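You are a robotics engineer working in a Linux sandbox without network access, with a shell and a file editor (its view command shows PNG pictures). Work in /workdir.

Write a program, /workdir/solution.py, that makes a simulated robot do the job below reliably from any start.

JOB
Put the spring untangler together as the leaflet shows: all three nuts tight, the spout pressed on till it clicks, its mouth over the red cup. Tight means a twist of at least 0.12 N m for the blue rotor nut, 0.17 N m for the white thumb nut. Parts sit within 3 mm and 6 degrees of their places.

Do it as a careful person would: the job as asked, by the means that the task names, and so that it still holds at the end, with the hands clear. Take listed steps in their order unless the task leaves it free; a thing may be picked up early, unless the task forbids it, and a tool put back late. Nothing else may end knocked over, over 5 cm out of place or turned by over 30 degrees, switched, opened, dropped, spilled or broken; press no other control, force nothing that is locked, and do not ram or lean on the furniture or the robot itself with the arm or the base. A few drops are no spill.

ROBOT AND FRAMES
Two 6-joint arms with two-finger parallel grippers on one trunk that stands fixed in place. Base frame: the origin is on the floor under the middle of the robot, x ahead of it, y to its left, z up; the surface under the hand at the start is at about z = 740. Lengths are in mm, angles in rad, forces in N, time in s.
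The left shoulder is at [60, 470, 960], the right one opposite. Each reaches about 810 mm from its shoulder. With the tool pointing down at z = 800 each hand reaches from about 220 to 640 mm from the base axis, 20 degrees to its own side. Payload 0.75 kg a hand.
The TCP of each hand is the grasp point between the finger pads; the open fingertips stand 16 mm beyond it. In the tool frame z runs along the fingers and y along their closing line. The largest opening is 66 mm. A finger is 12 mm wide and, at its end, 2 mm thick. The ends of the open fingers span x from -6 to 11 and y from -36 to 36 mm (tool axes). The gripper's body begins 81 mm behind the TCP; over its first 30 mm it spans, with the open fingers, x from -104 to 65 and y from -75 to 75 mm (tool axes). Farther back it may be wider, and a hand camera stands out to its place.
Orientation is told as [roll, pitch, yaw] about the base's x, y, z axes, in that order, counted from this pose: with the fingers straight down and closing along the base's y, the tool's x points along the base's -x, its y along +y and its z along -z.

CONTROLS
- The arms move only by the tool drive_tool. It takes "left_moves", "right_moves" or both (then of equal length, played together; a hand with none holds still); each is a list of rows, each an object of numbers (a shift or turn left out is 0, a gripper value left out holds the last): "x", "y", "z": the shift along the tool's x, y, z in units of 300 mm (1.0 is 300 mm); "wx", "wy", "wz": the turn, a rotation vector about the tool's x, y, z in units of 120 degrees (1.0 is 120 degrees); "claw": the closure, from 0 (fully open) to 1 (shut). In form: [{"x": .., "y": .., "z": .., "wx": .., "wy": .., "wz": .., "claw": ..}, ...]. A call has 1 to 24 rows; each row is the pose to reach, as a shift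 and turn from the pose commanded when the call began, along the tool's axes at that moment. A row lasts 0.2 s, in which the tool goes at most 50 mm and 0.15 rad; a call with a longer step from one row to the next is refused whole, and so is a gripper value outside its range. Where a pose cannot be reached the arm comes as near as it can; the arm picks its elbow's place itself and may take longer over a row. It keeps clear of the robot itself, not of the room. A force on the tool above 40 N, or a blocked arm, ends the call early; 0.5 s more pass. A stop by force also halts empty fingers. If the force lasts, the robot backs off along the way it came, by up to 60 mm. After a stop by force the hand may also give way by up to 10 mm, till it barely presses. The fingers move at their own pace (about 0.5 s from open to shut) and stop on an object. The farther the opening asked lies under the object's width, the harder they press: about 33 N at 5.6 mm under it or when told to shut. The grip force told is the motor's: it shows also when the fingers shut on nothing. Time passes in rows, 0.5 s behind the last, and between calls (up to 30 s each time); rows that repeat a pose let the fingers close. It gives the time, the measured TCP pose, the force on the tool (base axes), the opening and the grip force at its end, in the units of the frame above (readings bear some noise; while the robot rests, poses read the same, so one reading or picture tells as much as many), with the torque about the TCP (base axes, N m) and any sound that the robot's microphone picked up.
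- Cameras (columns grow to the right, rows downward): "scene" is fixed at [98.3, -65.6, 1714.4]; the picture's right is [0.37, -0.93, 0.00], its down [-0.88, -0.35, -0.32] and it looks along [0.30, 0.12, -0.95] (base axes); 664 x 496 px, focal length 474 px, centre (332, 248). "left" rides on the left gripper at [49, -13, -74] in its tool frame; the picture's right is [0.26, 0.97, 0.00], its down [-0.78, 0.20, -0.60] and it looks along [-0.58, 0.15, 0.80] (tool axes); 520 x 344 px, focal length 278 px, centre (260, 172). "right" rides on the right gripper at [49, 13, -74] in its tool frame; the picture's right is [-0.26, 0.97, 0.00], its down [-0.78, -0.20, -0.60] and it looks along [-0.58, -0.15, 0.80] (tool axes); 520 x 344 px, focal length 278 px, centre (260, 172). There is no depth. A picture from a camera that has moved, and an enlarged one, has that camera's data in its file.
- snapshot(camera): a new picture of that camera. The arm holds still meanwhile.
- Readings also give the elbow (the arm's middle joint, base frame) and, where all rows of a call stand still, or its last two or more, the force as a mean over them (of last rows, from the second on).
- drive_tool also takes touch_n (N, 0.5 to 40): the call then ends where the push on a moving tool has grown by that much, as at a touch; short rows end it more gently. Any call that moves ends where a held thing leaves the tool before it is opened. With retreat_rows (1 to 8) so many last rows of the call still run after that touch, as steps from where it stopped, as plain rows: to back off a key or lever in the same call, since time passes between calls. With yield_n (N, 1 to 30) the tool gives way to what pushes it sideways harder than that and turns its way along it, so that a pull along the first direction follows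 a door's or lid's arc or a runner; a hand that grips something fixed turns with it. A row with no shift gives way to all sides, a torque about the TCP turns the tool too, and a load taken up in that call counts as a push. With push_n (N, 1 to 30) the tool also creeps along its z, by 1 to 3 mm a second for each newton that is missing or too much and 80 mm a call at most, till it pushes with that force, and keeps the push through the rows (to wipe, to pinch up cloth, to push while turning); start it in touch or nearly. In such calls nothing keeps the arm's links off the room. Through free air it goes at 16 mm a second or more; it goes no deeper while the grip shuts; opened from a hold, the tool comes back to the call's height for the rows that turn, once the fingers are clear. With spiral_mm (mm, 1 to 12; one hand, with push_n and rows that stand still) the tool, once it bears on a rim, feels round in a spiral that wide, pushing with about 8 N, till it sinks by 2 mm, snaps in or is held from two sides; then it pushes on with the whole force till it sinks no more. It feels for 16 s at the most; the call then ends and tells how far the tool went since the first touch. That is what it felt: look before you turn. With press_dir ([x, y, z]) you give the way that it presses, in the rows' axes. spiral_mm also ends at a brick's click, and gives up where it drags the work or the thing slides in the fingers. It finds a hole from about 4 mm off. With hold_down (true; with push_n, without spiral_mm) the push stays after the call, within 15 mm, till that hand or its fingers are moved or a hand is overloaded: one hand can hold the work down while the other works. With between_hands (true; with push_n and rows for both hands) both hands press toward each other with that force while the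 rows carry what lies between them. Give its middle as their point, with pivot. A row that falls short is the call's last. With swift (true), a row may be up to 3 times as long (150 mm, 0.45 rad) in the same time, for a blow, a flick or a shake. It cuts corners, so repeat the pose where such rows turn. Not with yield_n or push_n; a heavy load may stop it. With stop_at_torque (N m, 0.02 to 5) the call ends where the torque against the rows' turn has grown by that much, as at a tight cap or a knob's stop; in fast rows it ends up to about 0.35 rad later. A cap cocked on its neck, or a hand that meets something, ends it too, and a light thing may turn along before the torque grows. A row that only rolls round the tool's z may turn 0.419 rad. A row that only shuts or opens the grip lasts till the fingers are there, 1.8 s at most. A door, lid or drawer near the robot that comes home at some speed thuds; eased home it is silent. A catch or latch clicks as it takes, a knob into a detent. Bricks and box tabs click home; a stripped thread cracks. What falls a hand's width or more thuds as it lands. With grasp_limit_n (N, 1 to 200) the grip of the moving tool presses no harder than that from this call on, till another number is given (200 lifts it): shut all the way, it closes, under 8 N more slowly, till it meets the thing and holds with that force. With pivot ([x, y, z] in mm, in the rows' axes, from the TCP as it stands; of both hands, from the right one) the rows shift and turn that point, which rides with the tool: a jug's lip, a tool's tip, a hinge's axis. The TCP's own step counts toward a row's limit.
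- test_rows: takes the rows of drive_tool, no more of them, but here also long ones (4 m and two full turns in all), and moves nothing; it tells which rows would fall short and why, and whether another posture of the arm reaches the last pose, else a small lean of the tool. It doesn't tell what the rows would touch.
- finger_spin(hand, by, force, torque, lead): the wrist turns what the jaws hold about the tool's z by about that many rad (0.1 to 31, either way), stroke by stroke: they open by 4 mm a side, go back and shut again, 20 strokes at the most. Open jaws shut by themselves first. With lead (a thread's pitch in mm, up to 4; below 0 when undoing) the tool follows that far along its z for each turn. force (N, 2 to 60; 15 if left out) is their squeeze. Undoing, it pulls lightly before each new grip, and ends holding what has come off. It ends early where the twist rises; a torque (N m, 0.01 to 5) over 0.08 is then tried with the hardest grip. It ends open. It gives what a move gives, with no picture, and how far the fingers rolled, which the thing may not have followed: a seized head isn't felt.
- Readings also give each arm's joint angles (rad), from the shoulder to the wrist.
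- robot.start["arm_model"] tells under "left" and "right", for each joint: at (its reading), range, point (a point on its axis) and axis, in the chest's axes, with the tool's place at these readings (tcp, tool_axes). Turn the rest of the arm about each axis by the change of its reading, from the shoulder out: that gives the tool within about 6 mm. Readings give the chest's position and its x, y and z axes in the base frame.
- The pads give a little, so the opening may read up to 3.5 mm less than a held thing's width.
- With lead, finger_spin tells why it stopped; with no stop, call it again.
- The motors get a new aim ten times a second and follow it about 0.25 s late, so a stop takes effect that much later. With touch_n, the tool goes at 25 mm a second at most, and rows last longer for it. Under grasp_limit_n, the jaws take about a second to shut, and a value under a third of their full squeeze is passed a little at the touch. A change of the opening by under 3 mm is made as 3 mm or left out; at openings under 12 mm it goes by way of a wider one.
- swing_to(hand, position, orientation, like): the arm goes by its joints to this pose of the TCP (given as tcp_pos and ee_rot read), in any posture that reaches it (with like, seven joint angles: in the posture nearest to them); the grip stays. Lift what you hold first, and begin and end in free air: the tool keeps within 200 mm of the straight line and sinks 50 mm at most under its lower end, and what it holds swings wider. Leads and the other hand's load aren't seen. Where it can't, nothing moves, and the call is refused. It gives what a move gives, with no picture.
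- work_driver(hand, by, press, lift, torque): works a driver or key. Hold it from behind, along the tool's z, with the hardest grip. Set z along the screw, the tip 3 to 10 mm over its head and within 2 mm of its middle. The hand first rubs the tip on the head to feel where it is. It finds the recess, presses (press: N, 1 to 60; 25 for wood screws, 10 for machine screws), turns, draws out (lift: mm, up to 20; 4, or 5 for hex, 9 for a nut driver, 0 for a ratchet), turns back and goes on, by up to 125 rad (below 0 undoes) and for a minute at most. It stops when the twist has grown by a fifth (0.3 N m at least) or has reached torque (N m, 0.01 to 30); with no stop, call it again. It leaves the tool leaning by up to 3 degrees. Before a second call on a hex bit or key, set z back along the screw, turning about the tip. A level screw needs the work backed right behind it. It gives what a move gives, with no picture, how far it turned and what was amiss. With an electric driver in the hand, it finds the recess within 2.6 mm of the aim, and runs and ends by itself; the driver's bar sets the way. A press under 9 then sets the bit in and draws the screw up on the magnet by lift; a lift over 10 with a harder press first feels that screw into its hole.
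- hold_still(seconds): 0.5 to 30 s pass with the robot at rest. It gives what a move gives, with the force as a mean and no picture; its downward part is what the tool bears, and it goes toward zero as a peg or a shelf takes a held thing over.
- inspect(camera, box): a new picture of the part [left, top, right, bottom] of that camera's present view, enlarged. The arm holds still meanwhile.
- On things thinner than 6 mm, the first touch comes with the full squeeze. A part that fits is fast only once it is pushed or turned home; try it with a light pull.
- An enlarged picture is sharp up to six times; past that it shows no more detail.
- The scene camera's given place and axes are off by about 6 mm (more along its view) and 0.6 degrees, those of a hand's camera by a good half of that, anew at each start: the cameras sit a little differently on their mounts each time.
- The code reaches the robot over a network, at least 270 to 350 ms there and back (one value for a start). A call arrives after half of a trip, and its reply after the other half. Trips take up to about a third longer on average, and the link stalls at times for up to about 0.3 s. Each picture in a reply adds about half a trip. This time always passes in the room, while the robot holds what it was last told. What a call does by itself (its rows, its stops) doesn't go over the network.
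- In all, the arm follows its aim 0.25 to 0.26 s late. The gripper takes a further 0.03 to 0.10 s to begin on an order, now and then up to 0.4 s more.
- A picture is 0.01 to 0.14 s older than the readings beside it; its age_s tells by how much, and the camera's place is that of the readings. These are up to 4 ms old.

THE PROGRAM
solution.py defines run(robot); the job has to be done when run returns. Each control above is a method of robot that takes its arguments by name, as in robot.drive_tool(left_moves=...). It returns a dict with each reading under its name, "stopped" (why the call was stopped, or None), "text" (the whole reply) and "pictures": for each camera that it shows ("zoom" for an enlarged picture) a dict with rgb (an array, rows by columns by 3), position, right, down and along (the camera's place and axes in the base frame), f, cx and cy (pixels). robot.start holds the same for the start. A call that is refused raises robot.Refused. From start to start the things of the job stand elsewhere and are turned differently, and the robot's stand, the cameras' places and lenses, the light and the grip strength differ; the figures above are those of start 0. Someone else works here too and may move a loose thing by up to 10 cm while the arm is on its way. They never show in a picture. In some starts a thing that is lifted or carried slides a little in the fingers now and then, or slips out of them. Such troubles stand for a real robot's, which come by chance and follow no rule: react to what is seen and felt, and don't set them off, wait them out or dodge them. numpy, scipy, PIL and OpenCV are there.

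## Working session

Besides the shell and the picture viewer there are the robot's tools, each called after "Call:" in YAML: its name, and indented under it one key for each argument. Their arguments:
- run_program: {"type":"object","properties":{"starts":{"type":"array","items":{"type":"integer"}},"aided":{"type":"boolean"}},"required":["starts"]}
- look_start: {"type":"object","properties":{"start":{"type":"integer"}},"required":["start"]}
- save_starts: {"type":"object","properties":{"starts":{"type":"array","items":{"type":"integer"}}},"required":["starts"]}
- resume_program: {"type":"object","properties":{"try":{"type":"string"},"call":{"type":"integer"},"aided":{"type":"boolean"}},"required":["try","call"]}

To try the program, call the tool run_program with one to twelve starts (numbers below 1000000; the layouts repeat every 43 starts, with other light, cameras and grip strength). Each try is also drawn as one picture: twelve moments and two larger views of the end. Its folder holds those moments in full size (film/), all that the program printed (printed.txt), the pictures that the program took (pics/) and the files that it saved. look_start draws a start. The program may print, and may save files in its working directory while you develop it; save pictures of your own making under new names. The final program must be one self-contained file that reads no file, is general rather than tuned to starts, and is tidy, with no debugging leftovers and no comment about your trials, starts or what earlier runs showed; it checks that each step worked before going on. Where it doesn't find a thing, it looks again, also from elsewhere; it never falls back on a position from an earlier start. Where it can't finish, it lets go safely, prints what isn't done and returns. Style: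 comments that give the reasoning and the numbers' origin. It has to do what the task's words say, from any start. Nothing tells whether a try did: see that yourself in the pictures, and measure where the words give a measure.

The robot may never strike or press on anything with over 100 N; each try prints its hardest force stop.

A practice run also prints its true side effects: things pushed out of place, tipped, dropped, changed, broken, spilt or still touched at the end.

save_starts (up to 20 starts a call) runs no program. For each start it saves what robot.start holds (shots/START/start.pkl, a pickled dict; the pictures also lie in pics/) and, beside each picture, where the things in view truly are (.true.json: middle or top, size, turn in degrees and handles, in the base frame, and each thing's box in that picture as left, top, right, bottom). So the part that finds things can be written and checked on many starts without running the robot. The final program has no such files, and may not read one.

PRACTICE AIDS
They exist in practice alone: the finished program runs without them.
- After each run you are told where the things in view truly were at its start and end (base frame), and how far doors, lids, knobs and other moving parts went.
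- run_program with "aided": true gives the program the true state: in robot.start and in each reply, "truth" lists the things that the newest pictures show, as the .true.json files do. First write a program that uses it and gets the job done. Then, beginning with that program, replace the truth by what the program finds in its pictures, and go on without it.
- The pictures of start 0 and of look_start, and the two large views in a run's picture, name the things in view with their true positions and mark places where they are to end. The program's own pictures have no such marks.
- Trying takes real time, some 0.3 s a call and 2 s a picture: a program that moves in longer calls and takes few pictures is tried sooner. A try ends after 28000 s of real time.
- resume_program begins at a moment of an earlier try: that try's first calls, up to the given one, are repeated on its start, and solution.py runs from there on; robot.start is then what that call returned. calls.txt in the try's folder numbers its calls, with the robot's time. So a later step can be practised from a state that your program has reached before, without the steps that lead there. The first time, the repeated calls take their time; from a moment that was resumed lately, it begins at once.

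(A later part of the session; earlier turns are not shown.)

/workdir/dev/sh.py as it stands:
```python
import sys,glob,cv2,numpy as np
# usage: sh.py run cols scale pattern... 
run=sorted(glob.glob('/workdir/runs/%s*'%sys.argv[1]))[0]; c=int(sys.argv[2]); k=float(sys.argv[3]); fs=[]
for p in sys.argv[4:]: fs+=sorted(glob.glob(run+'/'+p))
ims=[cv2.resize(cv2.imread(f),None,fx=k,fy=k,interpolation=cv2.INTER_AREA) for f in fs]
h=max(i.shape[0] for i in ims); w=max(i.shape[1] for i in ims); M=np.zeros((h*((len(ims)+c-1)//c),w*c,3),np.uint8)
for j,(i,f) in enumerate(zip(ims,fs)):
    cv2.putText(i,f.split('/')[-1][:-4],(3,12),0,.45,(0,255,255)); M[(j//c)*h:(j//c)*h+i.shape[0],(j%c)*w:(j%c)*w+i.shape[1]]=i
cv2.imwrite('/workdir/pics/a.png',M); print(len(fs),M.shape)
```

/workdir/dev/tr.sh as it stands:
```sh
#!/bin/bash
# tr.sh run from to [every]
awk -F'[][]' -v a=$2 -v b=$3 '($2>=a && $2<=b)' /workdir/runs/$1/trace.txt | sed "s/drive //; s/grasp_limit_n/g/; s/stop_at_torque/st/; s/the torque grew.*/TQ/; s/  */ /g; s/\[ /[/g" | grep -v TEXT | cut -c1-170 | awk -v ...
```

```bash
cd /workdir && cat src/65_hands.py
```

```text
# -------------------------------------------------------------------------- handling the parts

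HOVER = 55.0                                          # how far before a grip the hand looks
ASIDE = 45.0                                          # from there to a second viewpoint


class Grip:
    """A hold, turned about the part's axis, for one arm: G is the tool in the part's frame."""

    def __init__(self, cost, arm, hold, G):
        self.cost, self.arm, self.hold, self.G = cost, arm, hold, G


@lru_cache(maxsize=None)
def usable_holds(name, snug=False):
    """The holds at which the open gripper clears the part itself, also on the way in."""
    room = Room(skin(name))
    return [hold for hold in (map(Hold.snug, HOLDS[name]) if snug else HOLDS[name])
            if all(room.clearance(backed(hold.G, d), gripper(hold.opening)) > 1.5
                   for d in (0, 12, 30))]


def onward_holds(name, T):
    """The holds that get a part at T nearer to being fitted. The tool leans by 52 degrees at the
    most, so a part that is upside down has to be laid on its side first."""
    holds = usable_holds(name)
    if name == "spout" or T[2, 2] > 0.99:
        return [hold for hold in holds if hold.fits != (name == "spout")]
    return [hold for hold in holds if -hold.G[2, 2] > (0.6 if T[2, 2] > -0.5 else -0.8)]


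def lies_on(upper, lower):
    """Whether one loose part reaches over another."""
    above, below = (apply(part.T, skin(part.name)) for part in (upper, lower))
    over = cKDTree(below[:, :2]).query(above[:, :2])[0] < 1.5
    under = cKDTree(above[:, :2]).query(below[:, :2])[0] < 1.5
    return over.sum() > 40 and above[over, 2].mean() > below[under, 2].mean() + 3


class Hands(Bench):
    """Picking things up, setting them down and passing them from hand to hand."""

    def each_grip(self, part, T, room, holds=None, turns=None, lift=45.0, arms=None):
        """The best way for each arm and hold to have the part at T."""
        for arm, hold in product(arms or self.arms.values(), usable_holds(part.name) if holds is None else holds):
            tools = [(strain(arm, T @ S @ hold.G)[0], T @ S @ hold.G) for S in turns or part.same
                     if (T @ S @ hold.G)[2, 2] < -0.5]
            best, cloud = (np.inf, None), gripper(hold.opening)
            for cost, tool in sorted(tools, key=lambda t: t[0]):
                if cost >= best[0]:
                    break
                ways = [backed(tool, HOVER), raised(tool, lift)]
                cost = max(cost, *(strain(arm, way)[0] for way in ways))
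                if cost >= best[0] or above_table(tool, cloud) < 1.2:
                    continue
                clear = room.clearance(tool, cloud)
                for way in [backed(tool, 20), raised(tool, 20), *ways]:
                    clear = min(clear, room.clearance(way, cloud)) if clear > hold.margin else clear
                if clear > hold.margin:
                    best = min(best, (cost + (7 / clear) ** 2, tool), key=lambda t: t[0])
            if best[1] is not None:
                yield Grip(best[0] + hold.cost, arm, hold, inv(T) @ best[1])

    def grips(self, *what, **how):
        return sorted(self.each_grip(*what, **how), key=lambda grip: grip.cost)

    def graspable(self, part, room):
        return any(self.each_grip(part, part.T, room))

    def carried(self, part, grip, T, room, turns, lift):
        """The best of T's turns for a part that is held with this grip; None if none will do."""
        grips = self.grips(part, T, room, [grip.hold.slid(grip.G)], turns, lift, [grip.arm])
        return T @ grips[0].G @ inv(grip.G) if grips else None

    def grip_of(self, arm):
        part, H = arm.holding
        return Grip(0.0, arm, part.hold, inv(H))

    # Picking up and setting down.

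    def reach_for(self, part, grip):
        """Puts the open fingers round a thing, looking at it twice on the way."""
        arm, hold = grip.arm, grip.hold
        wide = self.room().clearance(backed(part.T @ grip.G, HOVER), gripper(WIDEST)) > 6
        opening = WIDEST if wide else hold.opening
        arm.open_to(min(opening, max(arm.opening, hold.opening)), grasp_limit_n=200)
        self.travel(arm, backed(part.T @ grip.G, HOVER))
        if abs(arm.opening - opening) > 2:
            arm.open_to(opening)
        if self.holder(part):
            self.size_up(arm, part)
        else:
            self.clutter.carve(self.rig.snapshot(arm.hand))
            self.look_at(arm, part, 4.0)
        if min(self.room([part]).clearance(part.T @ grip.G, gripper(hold.opening)) - 1.0,
               above_table(part.T @ grip.G, gripper(hold.opening))) < 0:
            raise Trouble(f"there is no room for the fingers at the {part.name}")
        arm.open_to(hold.opening)
        if norm(gap(arm.tool(), backed(part.T @ grip.G, HOVER))[:3]) > 25:
            self.travel(arm, backed(part.T @ grip.G, HOVER))
        self.slide(arm, backed(part.T @ grip.G, 22))
        arm.home_in(backed(part.T @ grip.G, 22), across=1.5, height=4, degrees=1.5)
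        self.look_at(arm, part, 1.0)
        if norm(gap(arm.tool(), backed(part.T @ grip.G, 22))[:3]) > 20:
            raise Trouble(f"the hand has lost its way to the {part.name}")
        self.slide(arm, backed(part.T @ grip.G, 2), speed=5.0)
        arm.home_in(part.T @ grip.G, (0, 0, 10), across=0.9 if "nut" in part.name else 1.2,
                    height=1.2, degrees=1.2)

    def close(self, arm, part, hold):
        arm.open_to(0, grasp_limit_n=GRIP_LIMIT.get(part.name, 200))
        # The pads give, so the opening reads up to 3.5 mm less than the width.
        if not max(0.3, hold.width - 5) < arm.opening < hold.width + 3:
            arm.open_to(hold.opening, grasp_limit_n=200)
            self.back_off(arm)
            raise Trouble(f"the fingers didn't close on the {part.name} as they should")

    def pick_up(self, part, grip):
        """From the table or out of the other hand."""
        arm, giver = grip.arm, self.holder(part)
        self.reach_for(part, grip)
        self.close(arm, part, grip.hold)
        H = inv(arm.tool()) @ part.T
        H[1, 3] -= apply(H @ grip.G, (0, 0, 10))[1]                    # closing has centred it
        if giver:
            self.let_go(giver)
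        arm.holding, part.hold, part.astray = (part, H), grip.hold, False
        part.came_from = None if giver else part.T
        if giver:
            self.back_off(giver)
            self.measure_held(arm, giver.hand)        # its own camera sees it from one end only
        else:
            self.lift(arm, 40)
        self.measure_held(arm)

    def lift(self, arm, height):
        """Lifts what is held; but if it doesn't follow a light pull, the hand lets go."""
        start, part = arm.tool(), arm.holding[0]
        for pull in (14, 24):
            self.slide(arm, raised(start, pull), speed=5.0)
            if (arm.tool() - start)[2, 3] > 4:
                return self.slide(arm, raised(start, height), speed=8.0)
        self.let_go(arm)
        part.fitted = norm((part.T - self.base.T @ part.place)[:2, 3]) < 4
        self.back_off(arm)
        raise Trouble(f"the {part.name} is fast where it is")

    def let_go(self, arm):
        part, H = arm.holding
        part.T, arm.holding = arm.tool() @ H, None
        arm.relax()                                   # else the hand would drop as it opens
        arm.open_to(part.hold.opening, grasp_limit_n=200)

    def back_off(self, arm):
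        self.slide(arm, backed(arm.tool(), 20), speed=5.0)
        if arm.joints(backed(arm.tool(), HOVER - 20)) is not None:
            self.slide(arm, backed(arm.tool(), HOVER - 20))

    def set_down(self, arm, T):
        part = arm.holding[0]
        self.travel(arm, raised(T, 30) @ inv(arm.holding[1]))
        self.measure_held(arm)
        self.slide(arm, raised(T, 5) @ inv(arm.holding[1]), speed=6.0)
        arm.home_in(raised(T, 4) @ inv(arm.holding[1]), across=3, height=3, degrees=1.5)
        self.lower(arm, T @ inv(arm.holding[1]))
        self.let_go(arm)
        part.T = levelled(part.name, part.T)
        self.back_off(arm)
        self.look_at(arm, part, 3.0)

    # Moving parts about on the table.

    def spots(self, part, arm, takers):
        """Free places for a part, the best first: its pose there, and the turns that fit in.
        For a part that has fallen over, those at which it would stand upright come first."""
        name, spots = part.name, []
        space = self.clutter.space(np.vstack([
            self.room([part]).tree.data[1:], self.later_room(part).tree.data[1:],
            *(apply(B, skin("base")) for B in self.course)]))
        xy = self.clutter.xy[::2, ::2].reshape(-1, 2)
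        far, stretch = (np.min([np.linalg.norm(xy - SHOULDER[a.hand][:2], axis=1) for a in arms], 0)
                        for arms in (takers or [arm], [arm]))
        remote = (((far - 520).clip(0) / 35) ** 2 + ((stretch - 520).clip(0) / 70) ** 2
                  + ((260 - xy[:, 0]).clip(0) / 20) ** 2
                  + np.linalg.norm(xy - part.T[:2, 3], axis=1) / 500)
        # Failing all else, it is let go just as it hangs in the hand.
        for rest in RESTS[name] + [laid(name, part.T)] * (not takers):
            spins = part.same[::2] if abs(rest[2, 2]) < 0.99 else ROUND[:1]
            foot = np.unique((apply(rest, skin(name)) / 9).round() * (9, 9, 0), axis=0)
            spare = np.array([space[self.clutter.cells(xy[:, None] + apply(S, foot)[:, :2])].min(1)
                              for S in ROUND]).T
            most, chosen = spare.max(1), []
            for k in np.argsort(np.where(most < 7, np.inf, remote + (24 / most.clip(1)) ** 2)):
                if most[k] < 7 or len(chosen) == 16:
                    break
                if all(norm(xy[k] - at) >= 25 for at in chosen):
                    chosen.append(xy[k])
                    spots.append((flat(*xy[k]) @ rest, [
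                        inv(rest) @ S @ rest @ spin for S, mm in zip(ROUND, spare[k])
                        for spin in spins if mm >= max(min(most[k] - 6, 16), 7)]))
        return spots

    def spot(self, part, grip, takers, spots):
        """The first of these places to which this grip can take a part, and where one of the
        takers (if any are named) can go on with it."""
        room, later = self.room([part]), self.later_room(part)
        for T, turns in spots:
            T = self.carried(part, grip, T, room, turns, 30)
            if T is None or takers and not any(
                    self.each_grip(part, T, later, onward_holds(part.name, T), arms=takers)):
                continue
            if not self.hems_in(part, T):
                return T
        return None

    def hems_in(self, part, T):
        """Whether a part set down at T would keep the hands from a neighbour."""
        there = [smeared(apply(T, skin(part.name)), 6)]
        return any(not self.graspable(p, self.later_room(p, [part], there))
                   and self.graspable(p, self.later_room(p, [part]))
                   for p in self.loose() if p is not part and norm((p.T - T)[:2, 3]) < 150)

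    def shift(self, part, takers):
        """Moves a loose part to a free spot, if possible one where a taker can get at it.
        Tells whether there was a way."""
        self.uncover(part)
        room, snug = self.room([part]), usable_holds(part.name, snug=True)
        spots, tried = lru_cache(lambda arm: self.spots(part, arm, takers)), []
        for grip in self.grips(part, part.T, room) or self.grips(part, part.T, room, snug):
            # The lean decides how far out the part can be set down, so each lean gets its turn.
            tried.append((grip.arm, round(grip.G[2, 2], 1)))
            if tried.count(tried[-1]) <= 3 and self.spot(part, grip, takers, spots(grip.arm)) is not None:
                log(f"  moving the {part.name} with the {grip.arm.hand} hand")
                self.pick_up(part, grip)
                self.put_away(grip.arm, takers)
                return True
        return False

    def put_away(self, arm, takers):
        part, H = arm.holding
        part.T = arm.tool() @ H
        for wanted in (takers, []):
            T = self.spot(part, self.grip_of(arm), wanted, self.spots(part, arm, wanted))
            if T is not None:
                return self.set_down(arm, T)
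        if part.came_from is None:
            raise Trouble(f"there is nowhere to set the {part.name} down")
        self.set_down(arm, part.came_from)

    def free_hands(self, but=None):
        for arm in self.arms.values():
            if arm.holding and arm.holding[0] is not but:
                self.put_away(arm, self.takers(arm.holding[0]))

    def takers(self, part):
        """The arm that is to take a part from the table."""
        at = apply(self.site(), part.place[:3, 3])
        arm = min(self.arms.values(), key=lambda arm: norm((at - SHOULDER[arm.hand])[:2]))
        return [self.other(arm) if part.name == "spout" else arm]

    def clear_away(self, part):
        return self.shift(part, self.takers(part)) or self.shift(part, [])

    def uncover(self, part):
        for other in self.loose():
            if other is not part and lies_on(other, part) and not self.clear_away(other):
                raise Trouble(f"the {other.name} can't be taken off the {part.name}")

    def make_room(self, part):
        """Moves the neighbours that keep the hands from a part; tells whether there were any."""
        if self.graspable(part, self.room([part])):
            return False
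        near = sorted(self.loose(), key=lambda p: norm((p.T - part.T)[:3, 3]))[1:4]
        return any(self.graspable(part, self.room([part, *group])) and all(map(self.clear_away, group))
                   for count in (1, 2) for group in combinations(near, count))

    def free_and_move(self, part):
        return self.clear_away(part) or self.make_room(part) and self.clear_away(part)

    # From hand to hand.

    def meeting(self, given, placings):
        """The other hand's best grip on a part that is held with `given`, and the part's pose in
        the air for that; None if the two hands would be in each other's way."""
        giver, best = given.arm, (np.inf, None, None)
        there = Room(*(apply(backed(given.G, d), gripper(given.hold.opening)[:, :3]) for d in (0, 25)))
        for grip in placings:
            clear = min(there.clearance(backed(grip.G, d), gripper(grip.hold.opening))
                        for d in (0, 25, HOVER))
            if grip.arm is giver or clear < 4:
                continue
            # The hands lean toward each other alike, each from its own side.
            down = unit(given.G[:3, 2] + grip.G[:3, 2])
            across = unit(given.G[:3, 2] - grip.G[:3, 2]) * MIRROR[giver.hand]
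            R = np.array([np.cross(down, across), across, -down])
            stations = [(g.arm, backed(g.G, d)) for g in (given, grip) for d in (0, HOVER)]
            stations.append((grip.arm, pose(ASIDE * given.G[:3, 2]) @ backed(grip.G, HOVER)))
            for _ in range(60):
                T = pose(self.rng.uniform((280, -70, 1000), (420, 70, 1070)),
                         turn(self.rng.normal(size=3) * (0.15, 0.3, 0.5)) @ R)
                cost = (grip.cost + (10 / clear) ** 2
                        + np.mean([strain(arm, T @ G)[0] for arm, G in stations]))
                if cost < best[0]:
                    best = cost, grip, T
        return best

    def size_up(self, arm, part):
        """Finds a part that the other hand holds out. With both hands leaning, the arms disagree
        by up to 15 mm, and one view tells little of distance; so a second is taken from aside."""
        cov = spinless(part, seen_from(pose(middle_of(part.name, part.T)), part.T, 7, 2.5))
        picture, found = self.close_view(arm.hand, part, part.T, cov, 25)
        if picture is not None:
            self.slide(arm, pose(ASIDE * self.other(arm).tool()[:3, 2]) @ arm.tool())
            found = self.close_view(arm.hand, part, found.T, cov, 25, [picture])[1]
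        if not convincing(part.name, found):
            raise Trouble(f"the {part.name} doesn't show in the other hand")
        part.T = found.T

    def hand_over(self, part, giver, placings):
        _, grip, T = self.meeting(self.grip_of(giver), placings)
        if grip is None:
            return self.put_away(giver, self.takers(part))
        log(f"  passing the {part.name} to the {grip.arm.hand} hand")
        self.travel(giver, T @ inv(giver.holding[1]))
        self.measure_held(giver)
        part.T = giver.tool() @ giver.holding[1]
        self.pick_up(part, grip)
```

```bash
cd /workdir && dev/tr.sh 032_start21 140 345 | grep -v "^\[[0-9]*\] [lr] \|home\|inspe\|snaps" | grep "white\|spout\|rotor\|#" | cut -c1-150; ls runs/032_start21/fits | tr '\n' ' ' | cut -c600-2500
```

```text
[163] # STEP 2 draw the base into reach
[163] # moving the white nut with the left hand
[168] fit white nut left f1050 e0.14 p0.93 n125 [-0.17 0.59 -0.3 ] [-1.63 -0.06 0. ] [461.47 159.89 762.27] 0.1s
[169] fit white nut left f625 e0.66 p1.00 n134 [-5.34 1.6 3.86] [-0.01 15.94 -0.01] [461.09 164.16 767.44] 0.1s
[169] # there is no room for the fingers at the white nut
[172] fit rotor scene f3765 e0.82 p1.00 n237 [-0.03 -0.02 -0.66] [0.12 -0.01 0.02] [349.83 174.76 739.34] 0.1s
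[172] fit rotor scene f3765 e0.66 p1.00 n237 [-0.06 0.01 -0.66] [0.01 -0.07 -1.43] [349.82 174.73 739.34] 0.1s
[172] fit rotor scene f3765 e0.64 p1.00 n237 [-0.06 0.02 -0.63] [0.06 -0.15 -0.5 ] [349.83 174.73 739.37] 0.1s
[172] fit rotor scene f3765 e0.63 p1.00 n233 [-0.05 0.05 -0.66] [0. -0.08 0.58] [349.81 174.73 739.34] 0.1s
[172] fit rotor scene f3765 e0.64 p1.00 n233 [-0.04 0.03 -0.65] [0.02 -0.11 -0.32] [349.83 174.75 739.35] 0.1s
[172] fit rotor scene f3765 e0.67 p1.00 n237 [-0.03 0.05 -0.65] [-0.04 -0.11 1.35] [349.82 174.73 739.35] 0.1s
[176] fit white nut scene f3765 e0.76 p0.84 n134 [0.04 -0.01 -0.11] [0.29 0.09 -0. ] [369.38 -45.42 739.89] 0.1s
[177] fit white nut scene f3765 e0.18 p0.94 n141 [1.25 0.44 -4.42] [0.28 -0.14 -0. ] [460.06 159.41 766.74] 0.3s
[179] fit spout scene f3765 e0.51 p1.00 n186 [-0.28 0.42 0.3 ] [-0.48 0.21 -0.02] [338.53 126.99 751.3 ] 0.1s
[182] fit white nut left f1661 e0.15 p0.93 n140 [3.48 4.57 -10.75] [5.55 -0.09 0. ] [454.98 153.4 766.34] 0.1s
[183] fit white nut left f1376 e0.17 p0.94 n139 [4.07 4.51 -10.31] [6.01 -3.21 0.03] [455.08 153.64 765.65] 0.2s
[197] fit white nut scene f3769 e0.64 p1.00 n131 [0.52 1.84 -2.28] [-1.08 0.92 0. ] [582.35 141.01 761.58] 0.1s
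[198] fit white nut scene f3804 e0.72 p0.95 n131 [0.69 2.15 -1.23] [-1.37 1.2 -0. ] [600.25 139.09 761.41] 0.1s
[199] fit white nut scene f3765 e0.73 p0.69 n74 [0.38 0.86 -0.26] [0.31 -0.32 0. ] [296.53 92.76 739.74] 0.1s
[199] # moving the white nut with the left hand
[203] fit white nut left f1050 e0.78 p1.00 n125 [0.11 3.18 -0.53] [0.07 -0.6 0. ] [596.74 139.1 761.99] 0.2s
[206] fit white nut left f1152 e0.29 p1.00 n81 [-0.04 0.49 -1.87] [0.01 -0.06 -0. ] [595.98 137.32 762.13] 0.1s
[207] fit white nut left f510 e0.39 p0.17 n133 [-3.01 4.2 2.61] [9.77 -17.26 -0.01] [592.98 142.32 765.09] 0.1s
[207] # the white nut isn't where it was
[214] fit rotor scene f3765 e0.82 p1.00 n237 [-0.03 -0.02 -0.66] [0.12 -0.01 0.02] [349.83 174.76 739.34] 0.1s
[214] fit rotor scene f3765 e0.66 p1.00 n237 [-0.06 0.01 -0.65] [0.04 -0.11 -1.72] [349.82 174.73 739.35] 0.1s
[214] fit rotor scene f3765 e0.63 p1.00 n237 [-0.06 0.03 -0.65] [0.01 -0.11 0.04] [349.82 174.73 739.35] 0.1s
[214] fit rotor scene f3765 e0.63 p1.00 n233 [-0.05 0.04 -0.64] [-0.02 -0.09 0.3 ] [349.82 174.73 739.36] 0.1s
[214] fit rotor scene f3765 e0.64 p1.00 n233 [-0.04 0.03 -0.64] [-0.01 -0.13 -0.48] [349.83 174.75 739.36] 0.1s
[214] fit rotor scene f3765 e0.67 p1.00 n237 [-0.03 0.05 -0.65] [-0.04 -0.11 1.2 ] [349.82 174.74 739.35] 0.2s
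[218] fit white nut scene f3765 e0.76 p0.85 n134 [0.03 -0.01 -0.11] [0.29 0.09 -0. ] [369.38 -45.42 739.89] 0.1s
[220] fit spout scene f3765 e0.51 p1.00 n186 [-0.29 0.38 0.3 ] [-0.58 0.2 -0.04] [338.52 127. 751.26] 0.1s
[234] fit white nut scene f3765 e0.74 p1.00 n131 [0.44 2.83 -1.38] [-1.45 1.23 0. ] [462.18 160.08 761.66] 0.1s
[235] fit white nut scene f3769 e0.73 p0.98 n127 [1.02 4.86 -3.22] [-1.38 1.16 0. ] [471.87 158.62 761.08] 0.1s
[236] fit white nut scene f3765 e0.73 p0.68 n74 [0.41 0.87 -0.32] [0.32 -0.3 0. ] [296.56 92.78 739.68] 0.1s
[236] # moving the white nut with the left hand
[241] fit white nut left f1028 e0.15 p0.96 n124 [-0. 10.15 -0.38] [0.1 0.01 -0. ] [461.6 159.87 762.11] 0.1s
[242] fit white nut left f631 e0.64 p1.00 n124 [-3.84 10.08 3.74] [0.54 17.76 -0.01] [462.29 163.92 765.94] 0.1s
[242] # there is no room for the fingers at the white nut
[245] fit rotor scene f3765 e0.82 p1.00 n237 [-0.03 -0.02 -0.66] [0.12 -0.01 0.03] [349.83 174.76 739.34] 0.1s
[245] fit rotor scene f3765 e0.67 p1.00 n237 [-0.06 0.01 -0.66] [0.03 -0.08 -1.44] [349.82 174.73 739.34] 0.1s
[245] fit rotor scene f3765 e0.64 p1.00 n237 [-0.06 0.02 -0.64] [0.06 -0.16 -0.39] [349.83 174.73 739.36] 0.1s
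[245] fit rotor scene f3765 e0.64 p1.00 n233 [-0.05 0.05 -0.65] [-0. -0.1 0.65] [349.81 174.73 739.35] 0.1s
[245] fit rotor scene f3765 e0.65 p1.00 n233 [-0.04 0.04 -0.63] [-0.02 -0.15 0.44] [349.83 174.74 739.37] 0.1s
[245] fit rotor scene f3765 e0.67 p1.00 n237 [-0.02 0.06 -0.67] [-0.04 -0.11 1.84] [349.82 174.73 739.33] 0.1s
[249] fit white nut scene f3765 e0.76 p0.85 n134 [0.03 -0.01 -0.11] [0.29 0.09 -0. ] [369.38 -45.42 739.89] 0.1s
[250] fit white nut scene f3769 e0.19 p0.83 n141 [0.43 -0.09 -1.43] [0.19 -0.06 0. ] [462.17 162.21 765.4 ] 0.2s
[252] fit spout scene f3765 e0.51 p1.00 n186 [-0.26 0.39 0.27] [-0.43 0.21 -0. ] [338.54 126.96 751.26] 0.1s
[255] fit white nut left f1661 e0.23 p0.94 n140 [1.54 4.07 -4.3 ] [5.12 -0.07 0. ] [457.57 159.83 765.22] 0.3s
[256] fit white nut left f1490 e0.24 p0.94 n140 [-0.16 4.46 -4.46] [3.71 -1.71 -0.01] [457.24 160.26 766.88] 0.2s
[270] fit white nut scene f3765 e0.74 p1.00 n131 [0.43 2.83 -1.38] [-1.45 1.23 0. ] [462.18 160.08 761.67] 0.1s
[271] fit white nut scene f3769 e0.73 p0.95 n131 [0.47 2.65 -3.15] [-1.37 1.18 0. ] [474.07 158.3 761.63] 0.2s
[272] fit white nut scene f3765 e0.73 p0.67 n74 [0.42 0.86 -0.35] [0.33 -0.4 0. ] [296.57 92.77 739.65] 0.1s
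[272] # moving the white nut with the left hand
[276] fit white nut left f1039 e0.15 p0.93 n124 [-0.04 12.18 0.02] [-0.2 -0.01 0. ] [461.93 160.2 762.14] 0.1s
[277] fit white nut left f620 e0.67 p1.00 n134 [-7.04 12.17 4.68] [-0.1 17.21 -0. ] [462.63 164.81 769.15] 0.2s
[277] # there is no room for the fingers at the white nut
[280] fit rotor scene f3765 e0.82 p1.00 n237 [-0.03 -0.02 -0.66] [0.12 -0.01 0.02] [349.83 174.76 739.34] 0.1s
[280] fit rotor scene f3765 e0.66 p1.00 n237 [-0.06 0. -0.66] [0.02 -0.06 -1.27] [349.82 174.74 739.34] 0.1s
[280] fit rotor scene f3765 e0.64 p1.00 n237 [-0.06 0.02 -0.65] [0.02 -0.12 -0.34] [349.82 174.73 739.35] 0.1s
[280] fit rotor scene f3765 e0.63 p1.00 n233 [-0.05 0.04 -0.65] [-0.01 -0.08 0.26] [349.81 174.73 739.35] 0.1s
[280] fit rotor scene f3765 e0.65 p1.00 n233 [-0.04 0.04 -0.64] [-0.01 -0.15 0.66] [349.83 174.74 739.36] 0.1s
[280] fit rotor scene f3765 e0.66 p1.00 n237 [-0.03 0.05 -0.64] [-0.05 -0.1 1.17] [349.82 174.73 739.36] 0.1s
[284] fit white nut scene f3765 e0.76 p0.85 n134 [0.03 -0.01 -0.11] [0.29 0.09 -0. ] [369.38 -45.42 739.89] 0.1s
[285] fit white nut scene f3769 e0.21 p0.81 n141 [0.8 2.25 -1.78] [0.38 -0.09 -0. ] [460.18 162.79 767.78] 0.2s
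[287] fit spout scene f3765 e0.51 p1.00 n186 [-0.28 0.34 0.27] [-0.5 0.16 0.05] [338.53 126.97 751.21] 0.1s
[290] fit white nut left f1677 e0.36 p1.00 n134 [-0.87 3.32 3.34] [2.58 0.15 -0. ] [459.92 168.26 767.85] 0.1s
[291] fit white nut left f1363 e0.72 p1.00 n128 [-0.17 2.9 1.73] [1. 7.48 0. ] [460.08 166.49 767.67] 0.1s
[291] # moving the white nut with the left hand
[295] fit white nut left f1039 e0.58 p1.00 n126 [0.82 2.55 -1.12] [-0.82 -1.46 -0. ] [457.32 165.6 767.43] 0.1s
[300] fit white nut left f1138 e0.43 p1.00 n125 [-0.54 -0.67 1.07] [0.55 0.33 -0. ] [458.12 166.72 767.53] 0.1s
[301] fit white nut left f492 e0.85 p0.90 n133 [-0.82 -2.44 3.31] [-0.06 0.13 -0. ] [460.2 168.59 766.91] 0.2s
[308] # the fingers didn't close on the white nut as they should
[311] fit rotor scene f3765 e0.82 p1.00 n237 [-0.03 -0.02 -0.66] [0.12 -0.01 0.02] [349.83 174.76 739.34] 0.1s
[311] fit rotor scene f3765 e0.67 p1.00 n237 [-0.05 0. -0.66] [0.03 -0.06 -1.12] [349.82 174.74 739.34] 0.1s
[311] fit rotor scene f3765 e0.63 p1.00 n237 [-0.06 0.02 -0.65] [0.01 -0.12 -0.55] [349.82 174.73 739.35] 0.1s
[311] fit rotor scene f3765 e0.63 p1.00 n233 [-0.05 0.04 -0.65] [-0.01 -0.09 0.38] [349.81 174.73 739.35] 0.1s
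[311] fit rotor scene f3765 e0.64 p1.00 n233 [-0.04 0.04 -0.65] [-0.04 -0.09 0.73] [349.82 174.74 739.35] 0.1s
[311] fit rotor scene f3765 e0.67 p1.00 n237 [-0.02 0.06 -0.65] [-0.06 -0.1 2.46] [349.82 174.73 739.35] 0.1s
[315] fit white nut scene f3765 e0.76 p0.86 n134 [0.03 -0.01 -0.11] [0.29 0.09 -0. ] [369.38 -45.42 739.89] 0.1s
[316] fit white nut scene f3769 e0.14 p0.69 n141 [1.28 -1.12 -3.38] [-0.37 -0.01 -0. ] [460.72 164.89 767.13] 0.1s
[318] fit spout scene f3765 e0.51 p1.00 n186 [-0.28 0.43 0.29] [-0.47 0.23 -0.04] [338.53 126.99 751.3 ] 0.1s
[321] fit white nut left f1648 e0.19 p1.00 n140 [2.05 -1.25 -5.03] [-1.56 -0.05 -0. ] [460.57 163.07 767.08] 0.1s
[322] fit white nut left f1403 e0.25 p0.08 n134 [-2.42 -6.29 9.23] [-53.58 -6.95 -0.07] [467.8 177. 765.52] 0.2s
[336] fit white nut scene f3765 e0.74 p1.00 n131 [0.43 2.84 -1.38] [-1.44 1.23 0. ] [462.17 160.08 761.67] 0.1s
[337] fit white nut scene f3769 e0.73 p0.97 n127 [0.78 4.15 -3.2 ] [-1.35 1.16 -0. ] [472.57 158.52 761.32] 0.1s
[338] fit white nut scene f3765 e0.73 p0.67 n74 [0.33 0.84 -0.29] [0.3 -0.22 0. ] [296.48 92.75 739.71] 0.1s
[338] # moving the white nut with the left hand
[343] fit white nut left f1062 e0.14 p0.95 n126 [-0.21 10.45 -0.3 ] [-1.44 -0.04 0. ] [462.02 159.85 762.32] 0.1s
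[344] fit white nut left f628 e0.64 p1.00 n120 [-3.06 10.78 3.21] [0.17 16.7 -0.01] [462.22 163.37 765.16] 0.2s
[344] # there is no room for the fingers at the white nut
[345] # END at step 2 of 14
3_fingers.jpg 0074_base.jpg 0077_base.jpg 0077_fingers.jpg 0078_base.jpg 0081_base.jpg 0081_fingers.jpg 0082_base.jpg 0085_base.jpg 0085_fingers.jpg 0086_base.jpg 0101_board.jpg 0102_spout.jpg 0103_spout.jpg 0104_spout.jpg 0105_spout.jpg 0106_spout.jpg 0107_spout.jpg 0108_spout.jpg 0109_spout.jpg 0110_spout.jpg 0111_spout.jpg 0112_spout.jpg 0113_spout.jpg 0114_rotor.jpg 0115_rotor.jpg 0116_bluenut.jpg 0117_bluenut.jpg 0118_bluenut.jpg 0119_drum.jpg 0120_lid.jpg 0121_lid.jpg 0122_lid.jpg 0123_whitenut.jpg 0124_whitenut.jpg 0125_whitenut.jpg 0126_whitenut.jpg 0127_whitenut.jpg 0128_whitenut.jpg 0129_whitenut.jpg 0130_whitenut.jpg 0131_cup.jpg 0132_cup.jpg 0133_cup.jpg 0134_funnel.jpg 0135_funnel.jpg 0136_funnel.jpg 0143_drum.jpg 0144_drum.jpg 0145_drum.jpg 0152_drum.jpg 0153_drum.jpg 0154_drum.jpg 0162_drum.jpg 0163_drum.jpg 0168_whitenut.jpg 0169_whitenut.jpg 0171_base.jpg 0172_rotor.jpg 0173_bluenut.jpg 0174_drum.jpg 0175_lid.jpg 0176_whitenut.jpg 0177_whitenut.jpg 0178_cup.jpg 0179_spout.jpg 0180_funnel.jpg 0182_whitenut.jpg 0183_whitenut.jpg 0197_whitenut.jpg 0198_whitenut.jpg 0199_whitenut.jpg 0203_whitenut.jpg 0206_whitenut.jpg 0207_whitenut.jpg 0213_base.jpg 0214_rotor.jpg 0215_bluenut.jpg 0216_drum.jpg 0217_lid.jpg 0218_whitenut.jpg 0219_cup.jpg 0220_spout.jpg 0221_funnel.jpg 0234_whitenut.jpg 0235_whitenut.jpg 0236_whitenut.jpg 0241_whitenut.jpg 0242_whitenut.jpg 0244_base.jpg 0245_rotor.jpg 0246_bluenut.jpg 0247_drum.jpg 0248_lid.jpg 0249_whitenut.jpg 0250_whitenut.jpg 0251_cup.jpg 0252_spout.jpg 0253_funnel.jpg 0255_whitenut.jpg 0256_whitenut.jpg 0270_whitenut.jpg 0271_whitenut.jpg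 0272_whitenut.jpg 0276_whitenut.jpg 0277_whitenut.jpg 0279_base.jpg 0280_rotor.jpg 0281_bluenut.jpg 0282_drum.jpg 0283_lid.jpg 0284_whitenut.jpg 0285_whitenut.jpg 0286_cup.jpg 0287_spout.jpg 0288_funnel.jpg 0290_whitenut.jpg 0291_whitenut.jpg 0295_whitenut.jpg 0300_whitenut.jpg 0301
```

```bash
cd /workdir && python dev/sh.py 032_start21 4 0.6 'fits/012[3-9]_*' 'fits/0130_*' 'fits/016[89]_*' 'fits/019[79]_*' 'fits/0179_*' 'fits/0301_*' 'fits/0203_*' 'fits/0172_*' && grep -n "fit white" runs/032_start21/trace.txt | head -8 | cut -c1-150; sed -n '/^def resting/,$p' src/25_parts.py
```

```text
16 (1192, 1592, 3)
117:[123]    fit white nut scene f3769 e0.60 p1.00 n131 [ 0.4   1.63 -2.27] [-1.32  1.09  0.  ] [582.55 140.98 761.7 ] 0.5s
118:[124]    fit white nut scene f3765 e0.74 p1.00 n131 [ 0.45  2.83 -1.38] [-1.45  1.22  0.  ] [462.18 160.08 761.65] 0.6s
119:[125]    fit white nut scene f3765 e0.78 p0.86 n134 [ 1.21  0.88 -1.39] [ 0.84  0.42 -0.  ] [369.39 -45.64 738.61] 0.5s
120:[126]    fit white nut scene f3765 e0.49 p0.78 n148 [-1.34  0.43 -0.28] [ 0.8  -0.56  0.  ] [369.87 -46.95 755.28] 0.6s
121:[127]    fit white nut scene f3765 e0.73 p0.67 n74 [ 0.38  0.84 -0.36] [ 0.31 -0.32 -0.  ] [296.53  92.75 739.64] 0.6s
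122:[128]    fit white nut scene f3769 e0.55 p1.00 n132 [-0.79 -2.43 -1.46] [-1.8   0.15 -0.01] [586.7  141.07 762.89] 0.4s
123:[129]    fit white nut scene f3765 e0.74 p1.00 n131 [ 0.44  2.83 -1.38] [-1.44  1.23  0.  ] [462.18 160.08 761.66] 0.6s
124:[130]    fit white nut scene f3765 e0.72 p0.71 n74 [ 0.39  0.85 -0.32] [ 0.31 -0.3   0.  ] [296.54  92.76 739.68] 0.5s
def resting(part, T, shift, height=0.8, tilt=0.5):
    """Uncertainty of a thing that lies about and may be `shift` mm off."""
    if part.name == "spout":                          # it lies at any angle, propped on other things
        height, tilt = max(height, 0.5 + 0.5 * shift), max(tilt, 1 + shift)
    elif perched(part.name, T):
        height, tilt = max(height, 1 + shift), max(tilt, 2 + 2 * shift)
    return spinless(part, seen_from(pose(middle_of(part.name, T)), T, (shift, shift, height),
                                    (tilt, tilt, 1.5 * shift)))


def convincing(name, found):
    """The drum has no colour of its own, and glare can hide the lid's."""
    paint = found.paint > 0.45 or name == "drum" or name == "lid" and found.edges > 0.7
    return found.count >= (300 if name == "base" else 20) and found.edges > 0.45 and paint
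```

View /workdir/pics/a.png

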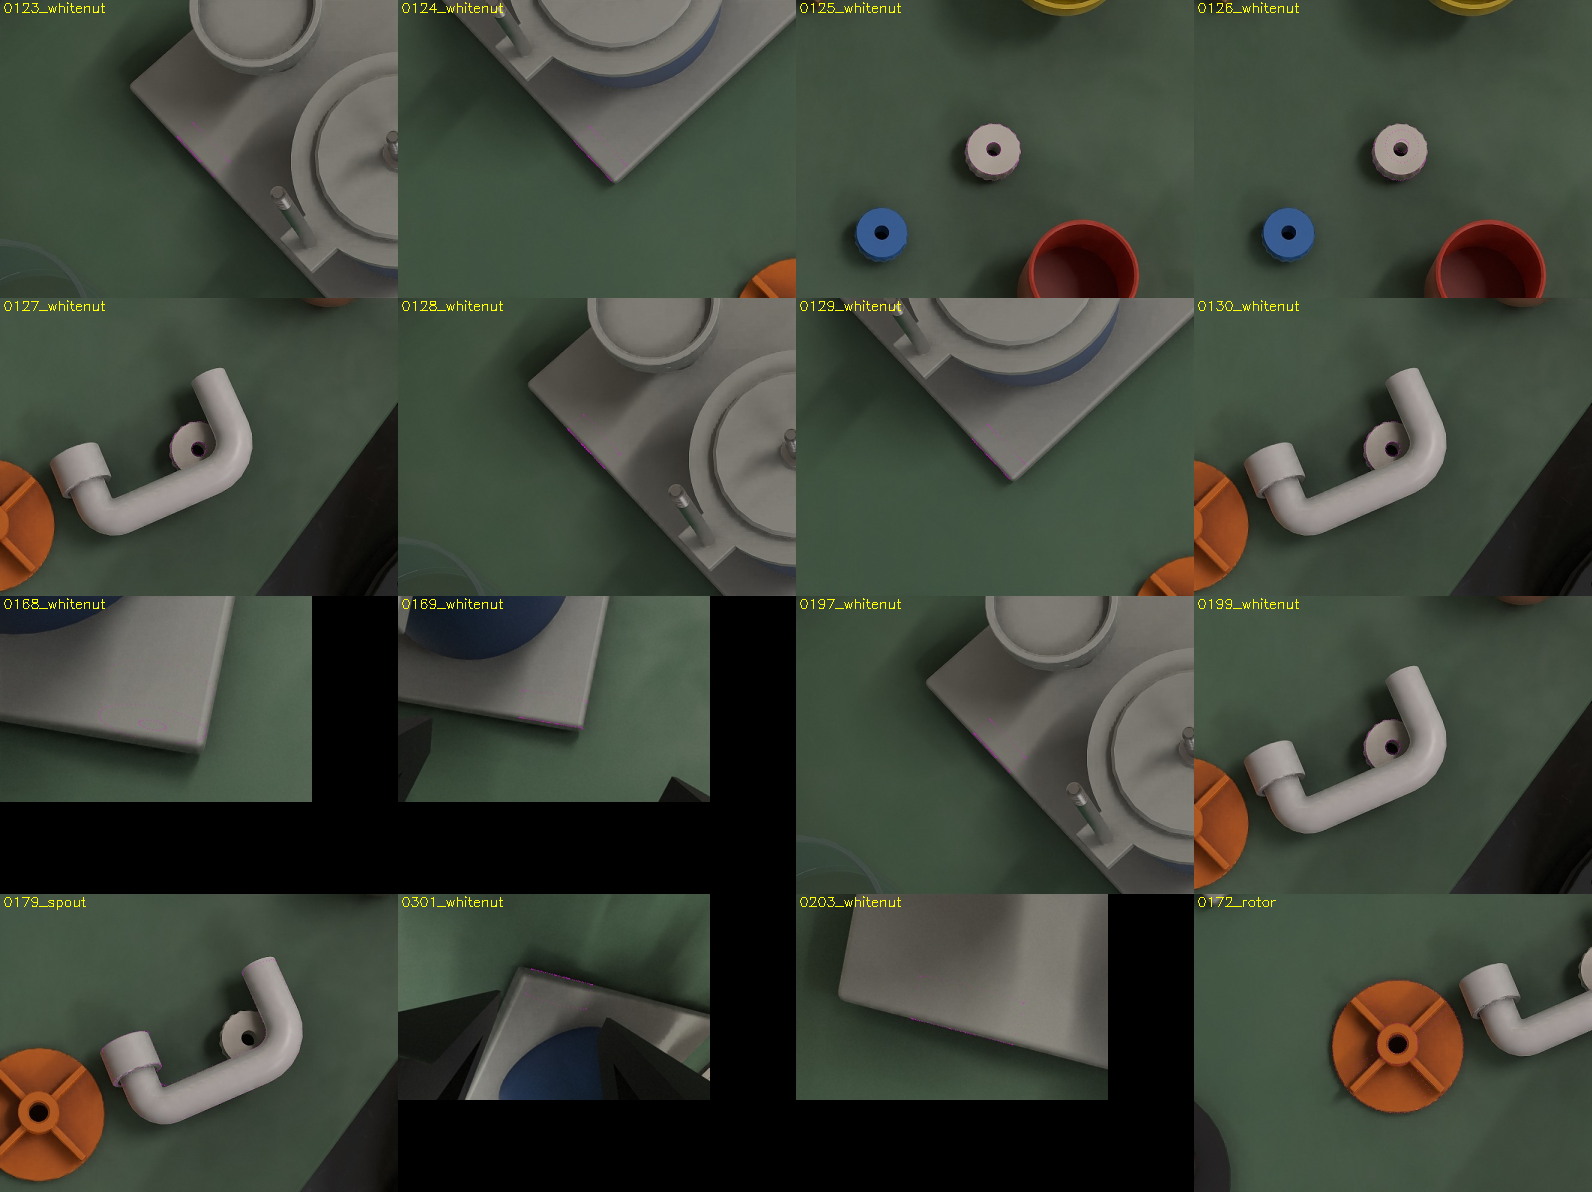

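```bash
cd /workdir && ls -la runs/*/fits.pkl 2>/dev/null | awk '{print $5,$9}' | tail -30; grep -n "convincing\|\.edges\b" src/*.py | grep -v "def \|s.edges(" | cut -c1-170; cat runs/032_start21/pics/124_*.json 2>/dev/null | head -c 900; ls runs/032_start21/pics | sed -n 200,210p
```

```text
24669089 runs/012_start4/fits.pkl
20362697 runs/013_start1/fits.pkl
38666211 runs/013_start4/fits.pkl
31128642 runs/014_start4/fits.pkl
20998635 runs/017_start4/fits.pkl
539840 runs/018_start4/fits.pkl
8079288 runs/020_start4/fits.pkl
9695081 runs/022_start4/fits.pkl
12928260 runs/023_start4/fits.pkl
src/25_parts.py:166:    paint = found.paint > 0.45 or name == "drum" or name == "lid" and found.edges > 0.7
src/25_parts.py:167:    return found.count >= (300 if name == "base" else 20) and found.edges > 0.45 and paint
src/30_vision.py:212:        self.edges, self.paint, self.count = edges, paint, count
src/60_bench.py:173:        T, found = max(fits, key=lambda tried: tried[1].edges + 0.02 * (tried is fits[0]))
src/60_bench.py:183:            if convincing(part.name, found):
src/60_bench.py:205:            if found.edges < 0.48 or found.count < 60:
src/60_bench.py:242:            if found.count >= 20 and found.edges > 0.45:
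src/60_bench.py:286:            if convincing(name, found):
src/60_bench.py:346:        if found.edges > 0.45:
src/60_bench.py:351:            if found.edges > 0.58:
src/60_bench.py:360:        return [(picture, inv(picture.pose) @ found.T, found.information)] * (found.edges > 0.85)
src/65_hands.py:317:        if not convincing(part.name, found):
src/70_fitting.py:257:        log("  seat", part.name, found.edges, found.paint, found.count, gap(place, found.T) / ([1] * 3 + [DEG] * 3))  #DEV
src/70_fitting.py:258:        return gap(place, found.T) if found.count >= 20 and found.edges > 0.42 else None
src/80_job.py:104:        unseen = [p for p in known if not convincing(
{"position": [286.2, 222.5, 1755.3], "right": [-0.7906, -0.6123, 0.0], "down": [-0.5973, 0.7712, -0.22], "along": [0.1347, -0.1739, -0.9755], "f": 3064.4, "cx": 351.5, "cy": 734.3, "age_s": 0.036}165_zoom.png
166_zoom.json
166_zoom.png
167_zoom.json
167_zoom.png
168_zoom.json
168_zoom.png
170_zoom.json
170_zoom.png
171_zoom.json
171_zoom.png
```

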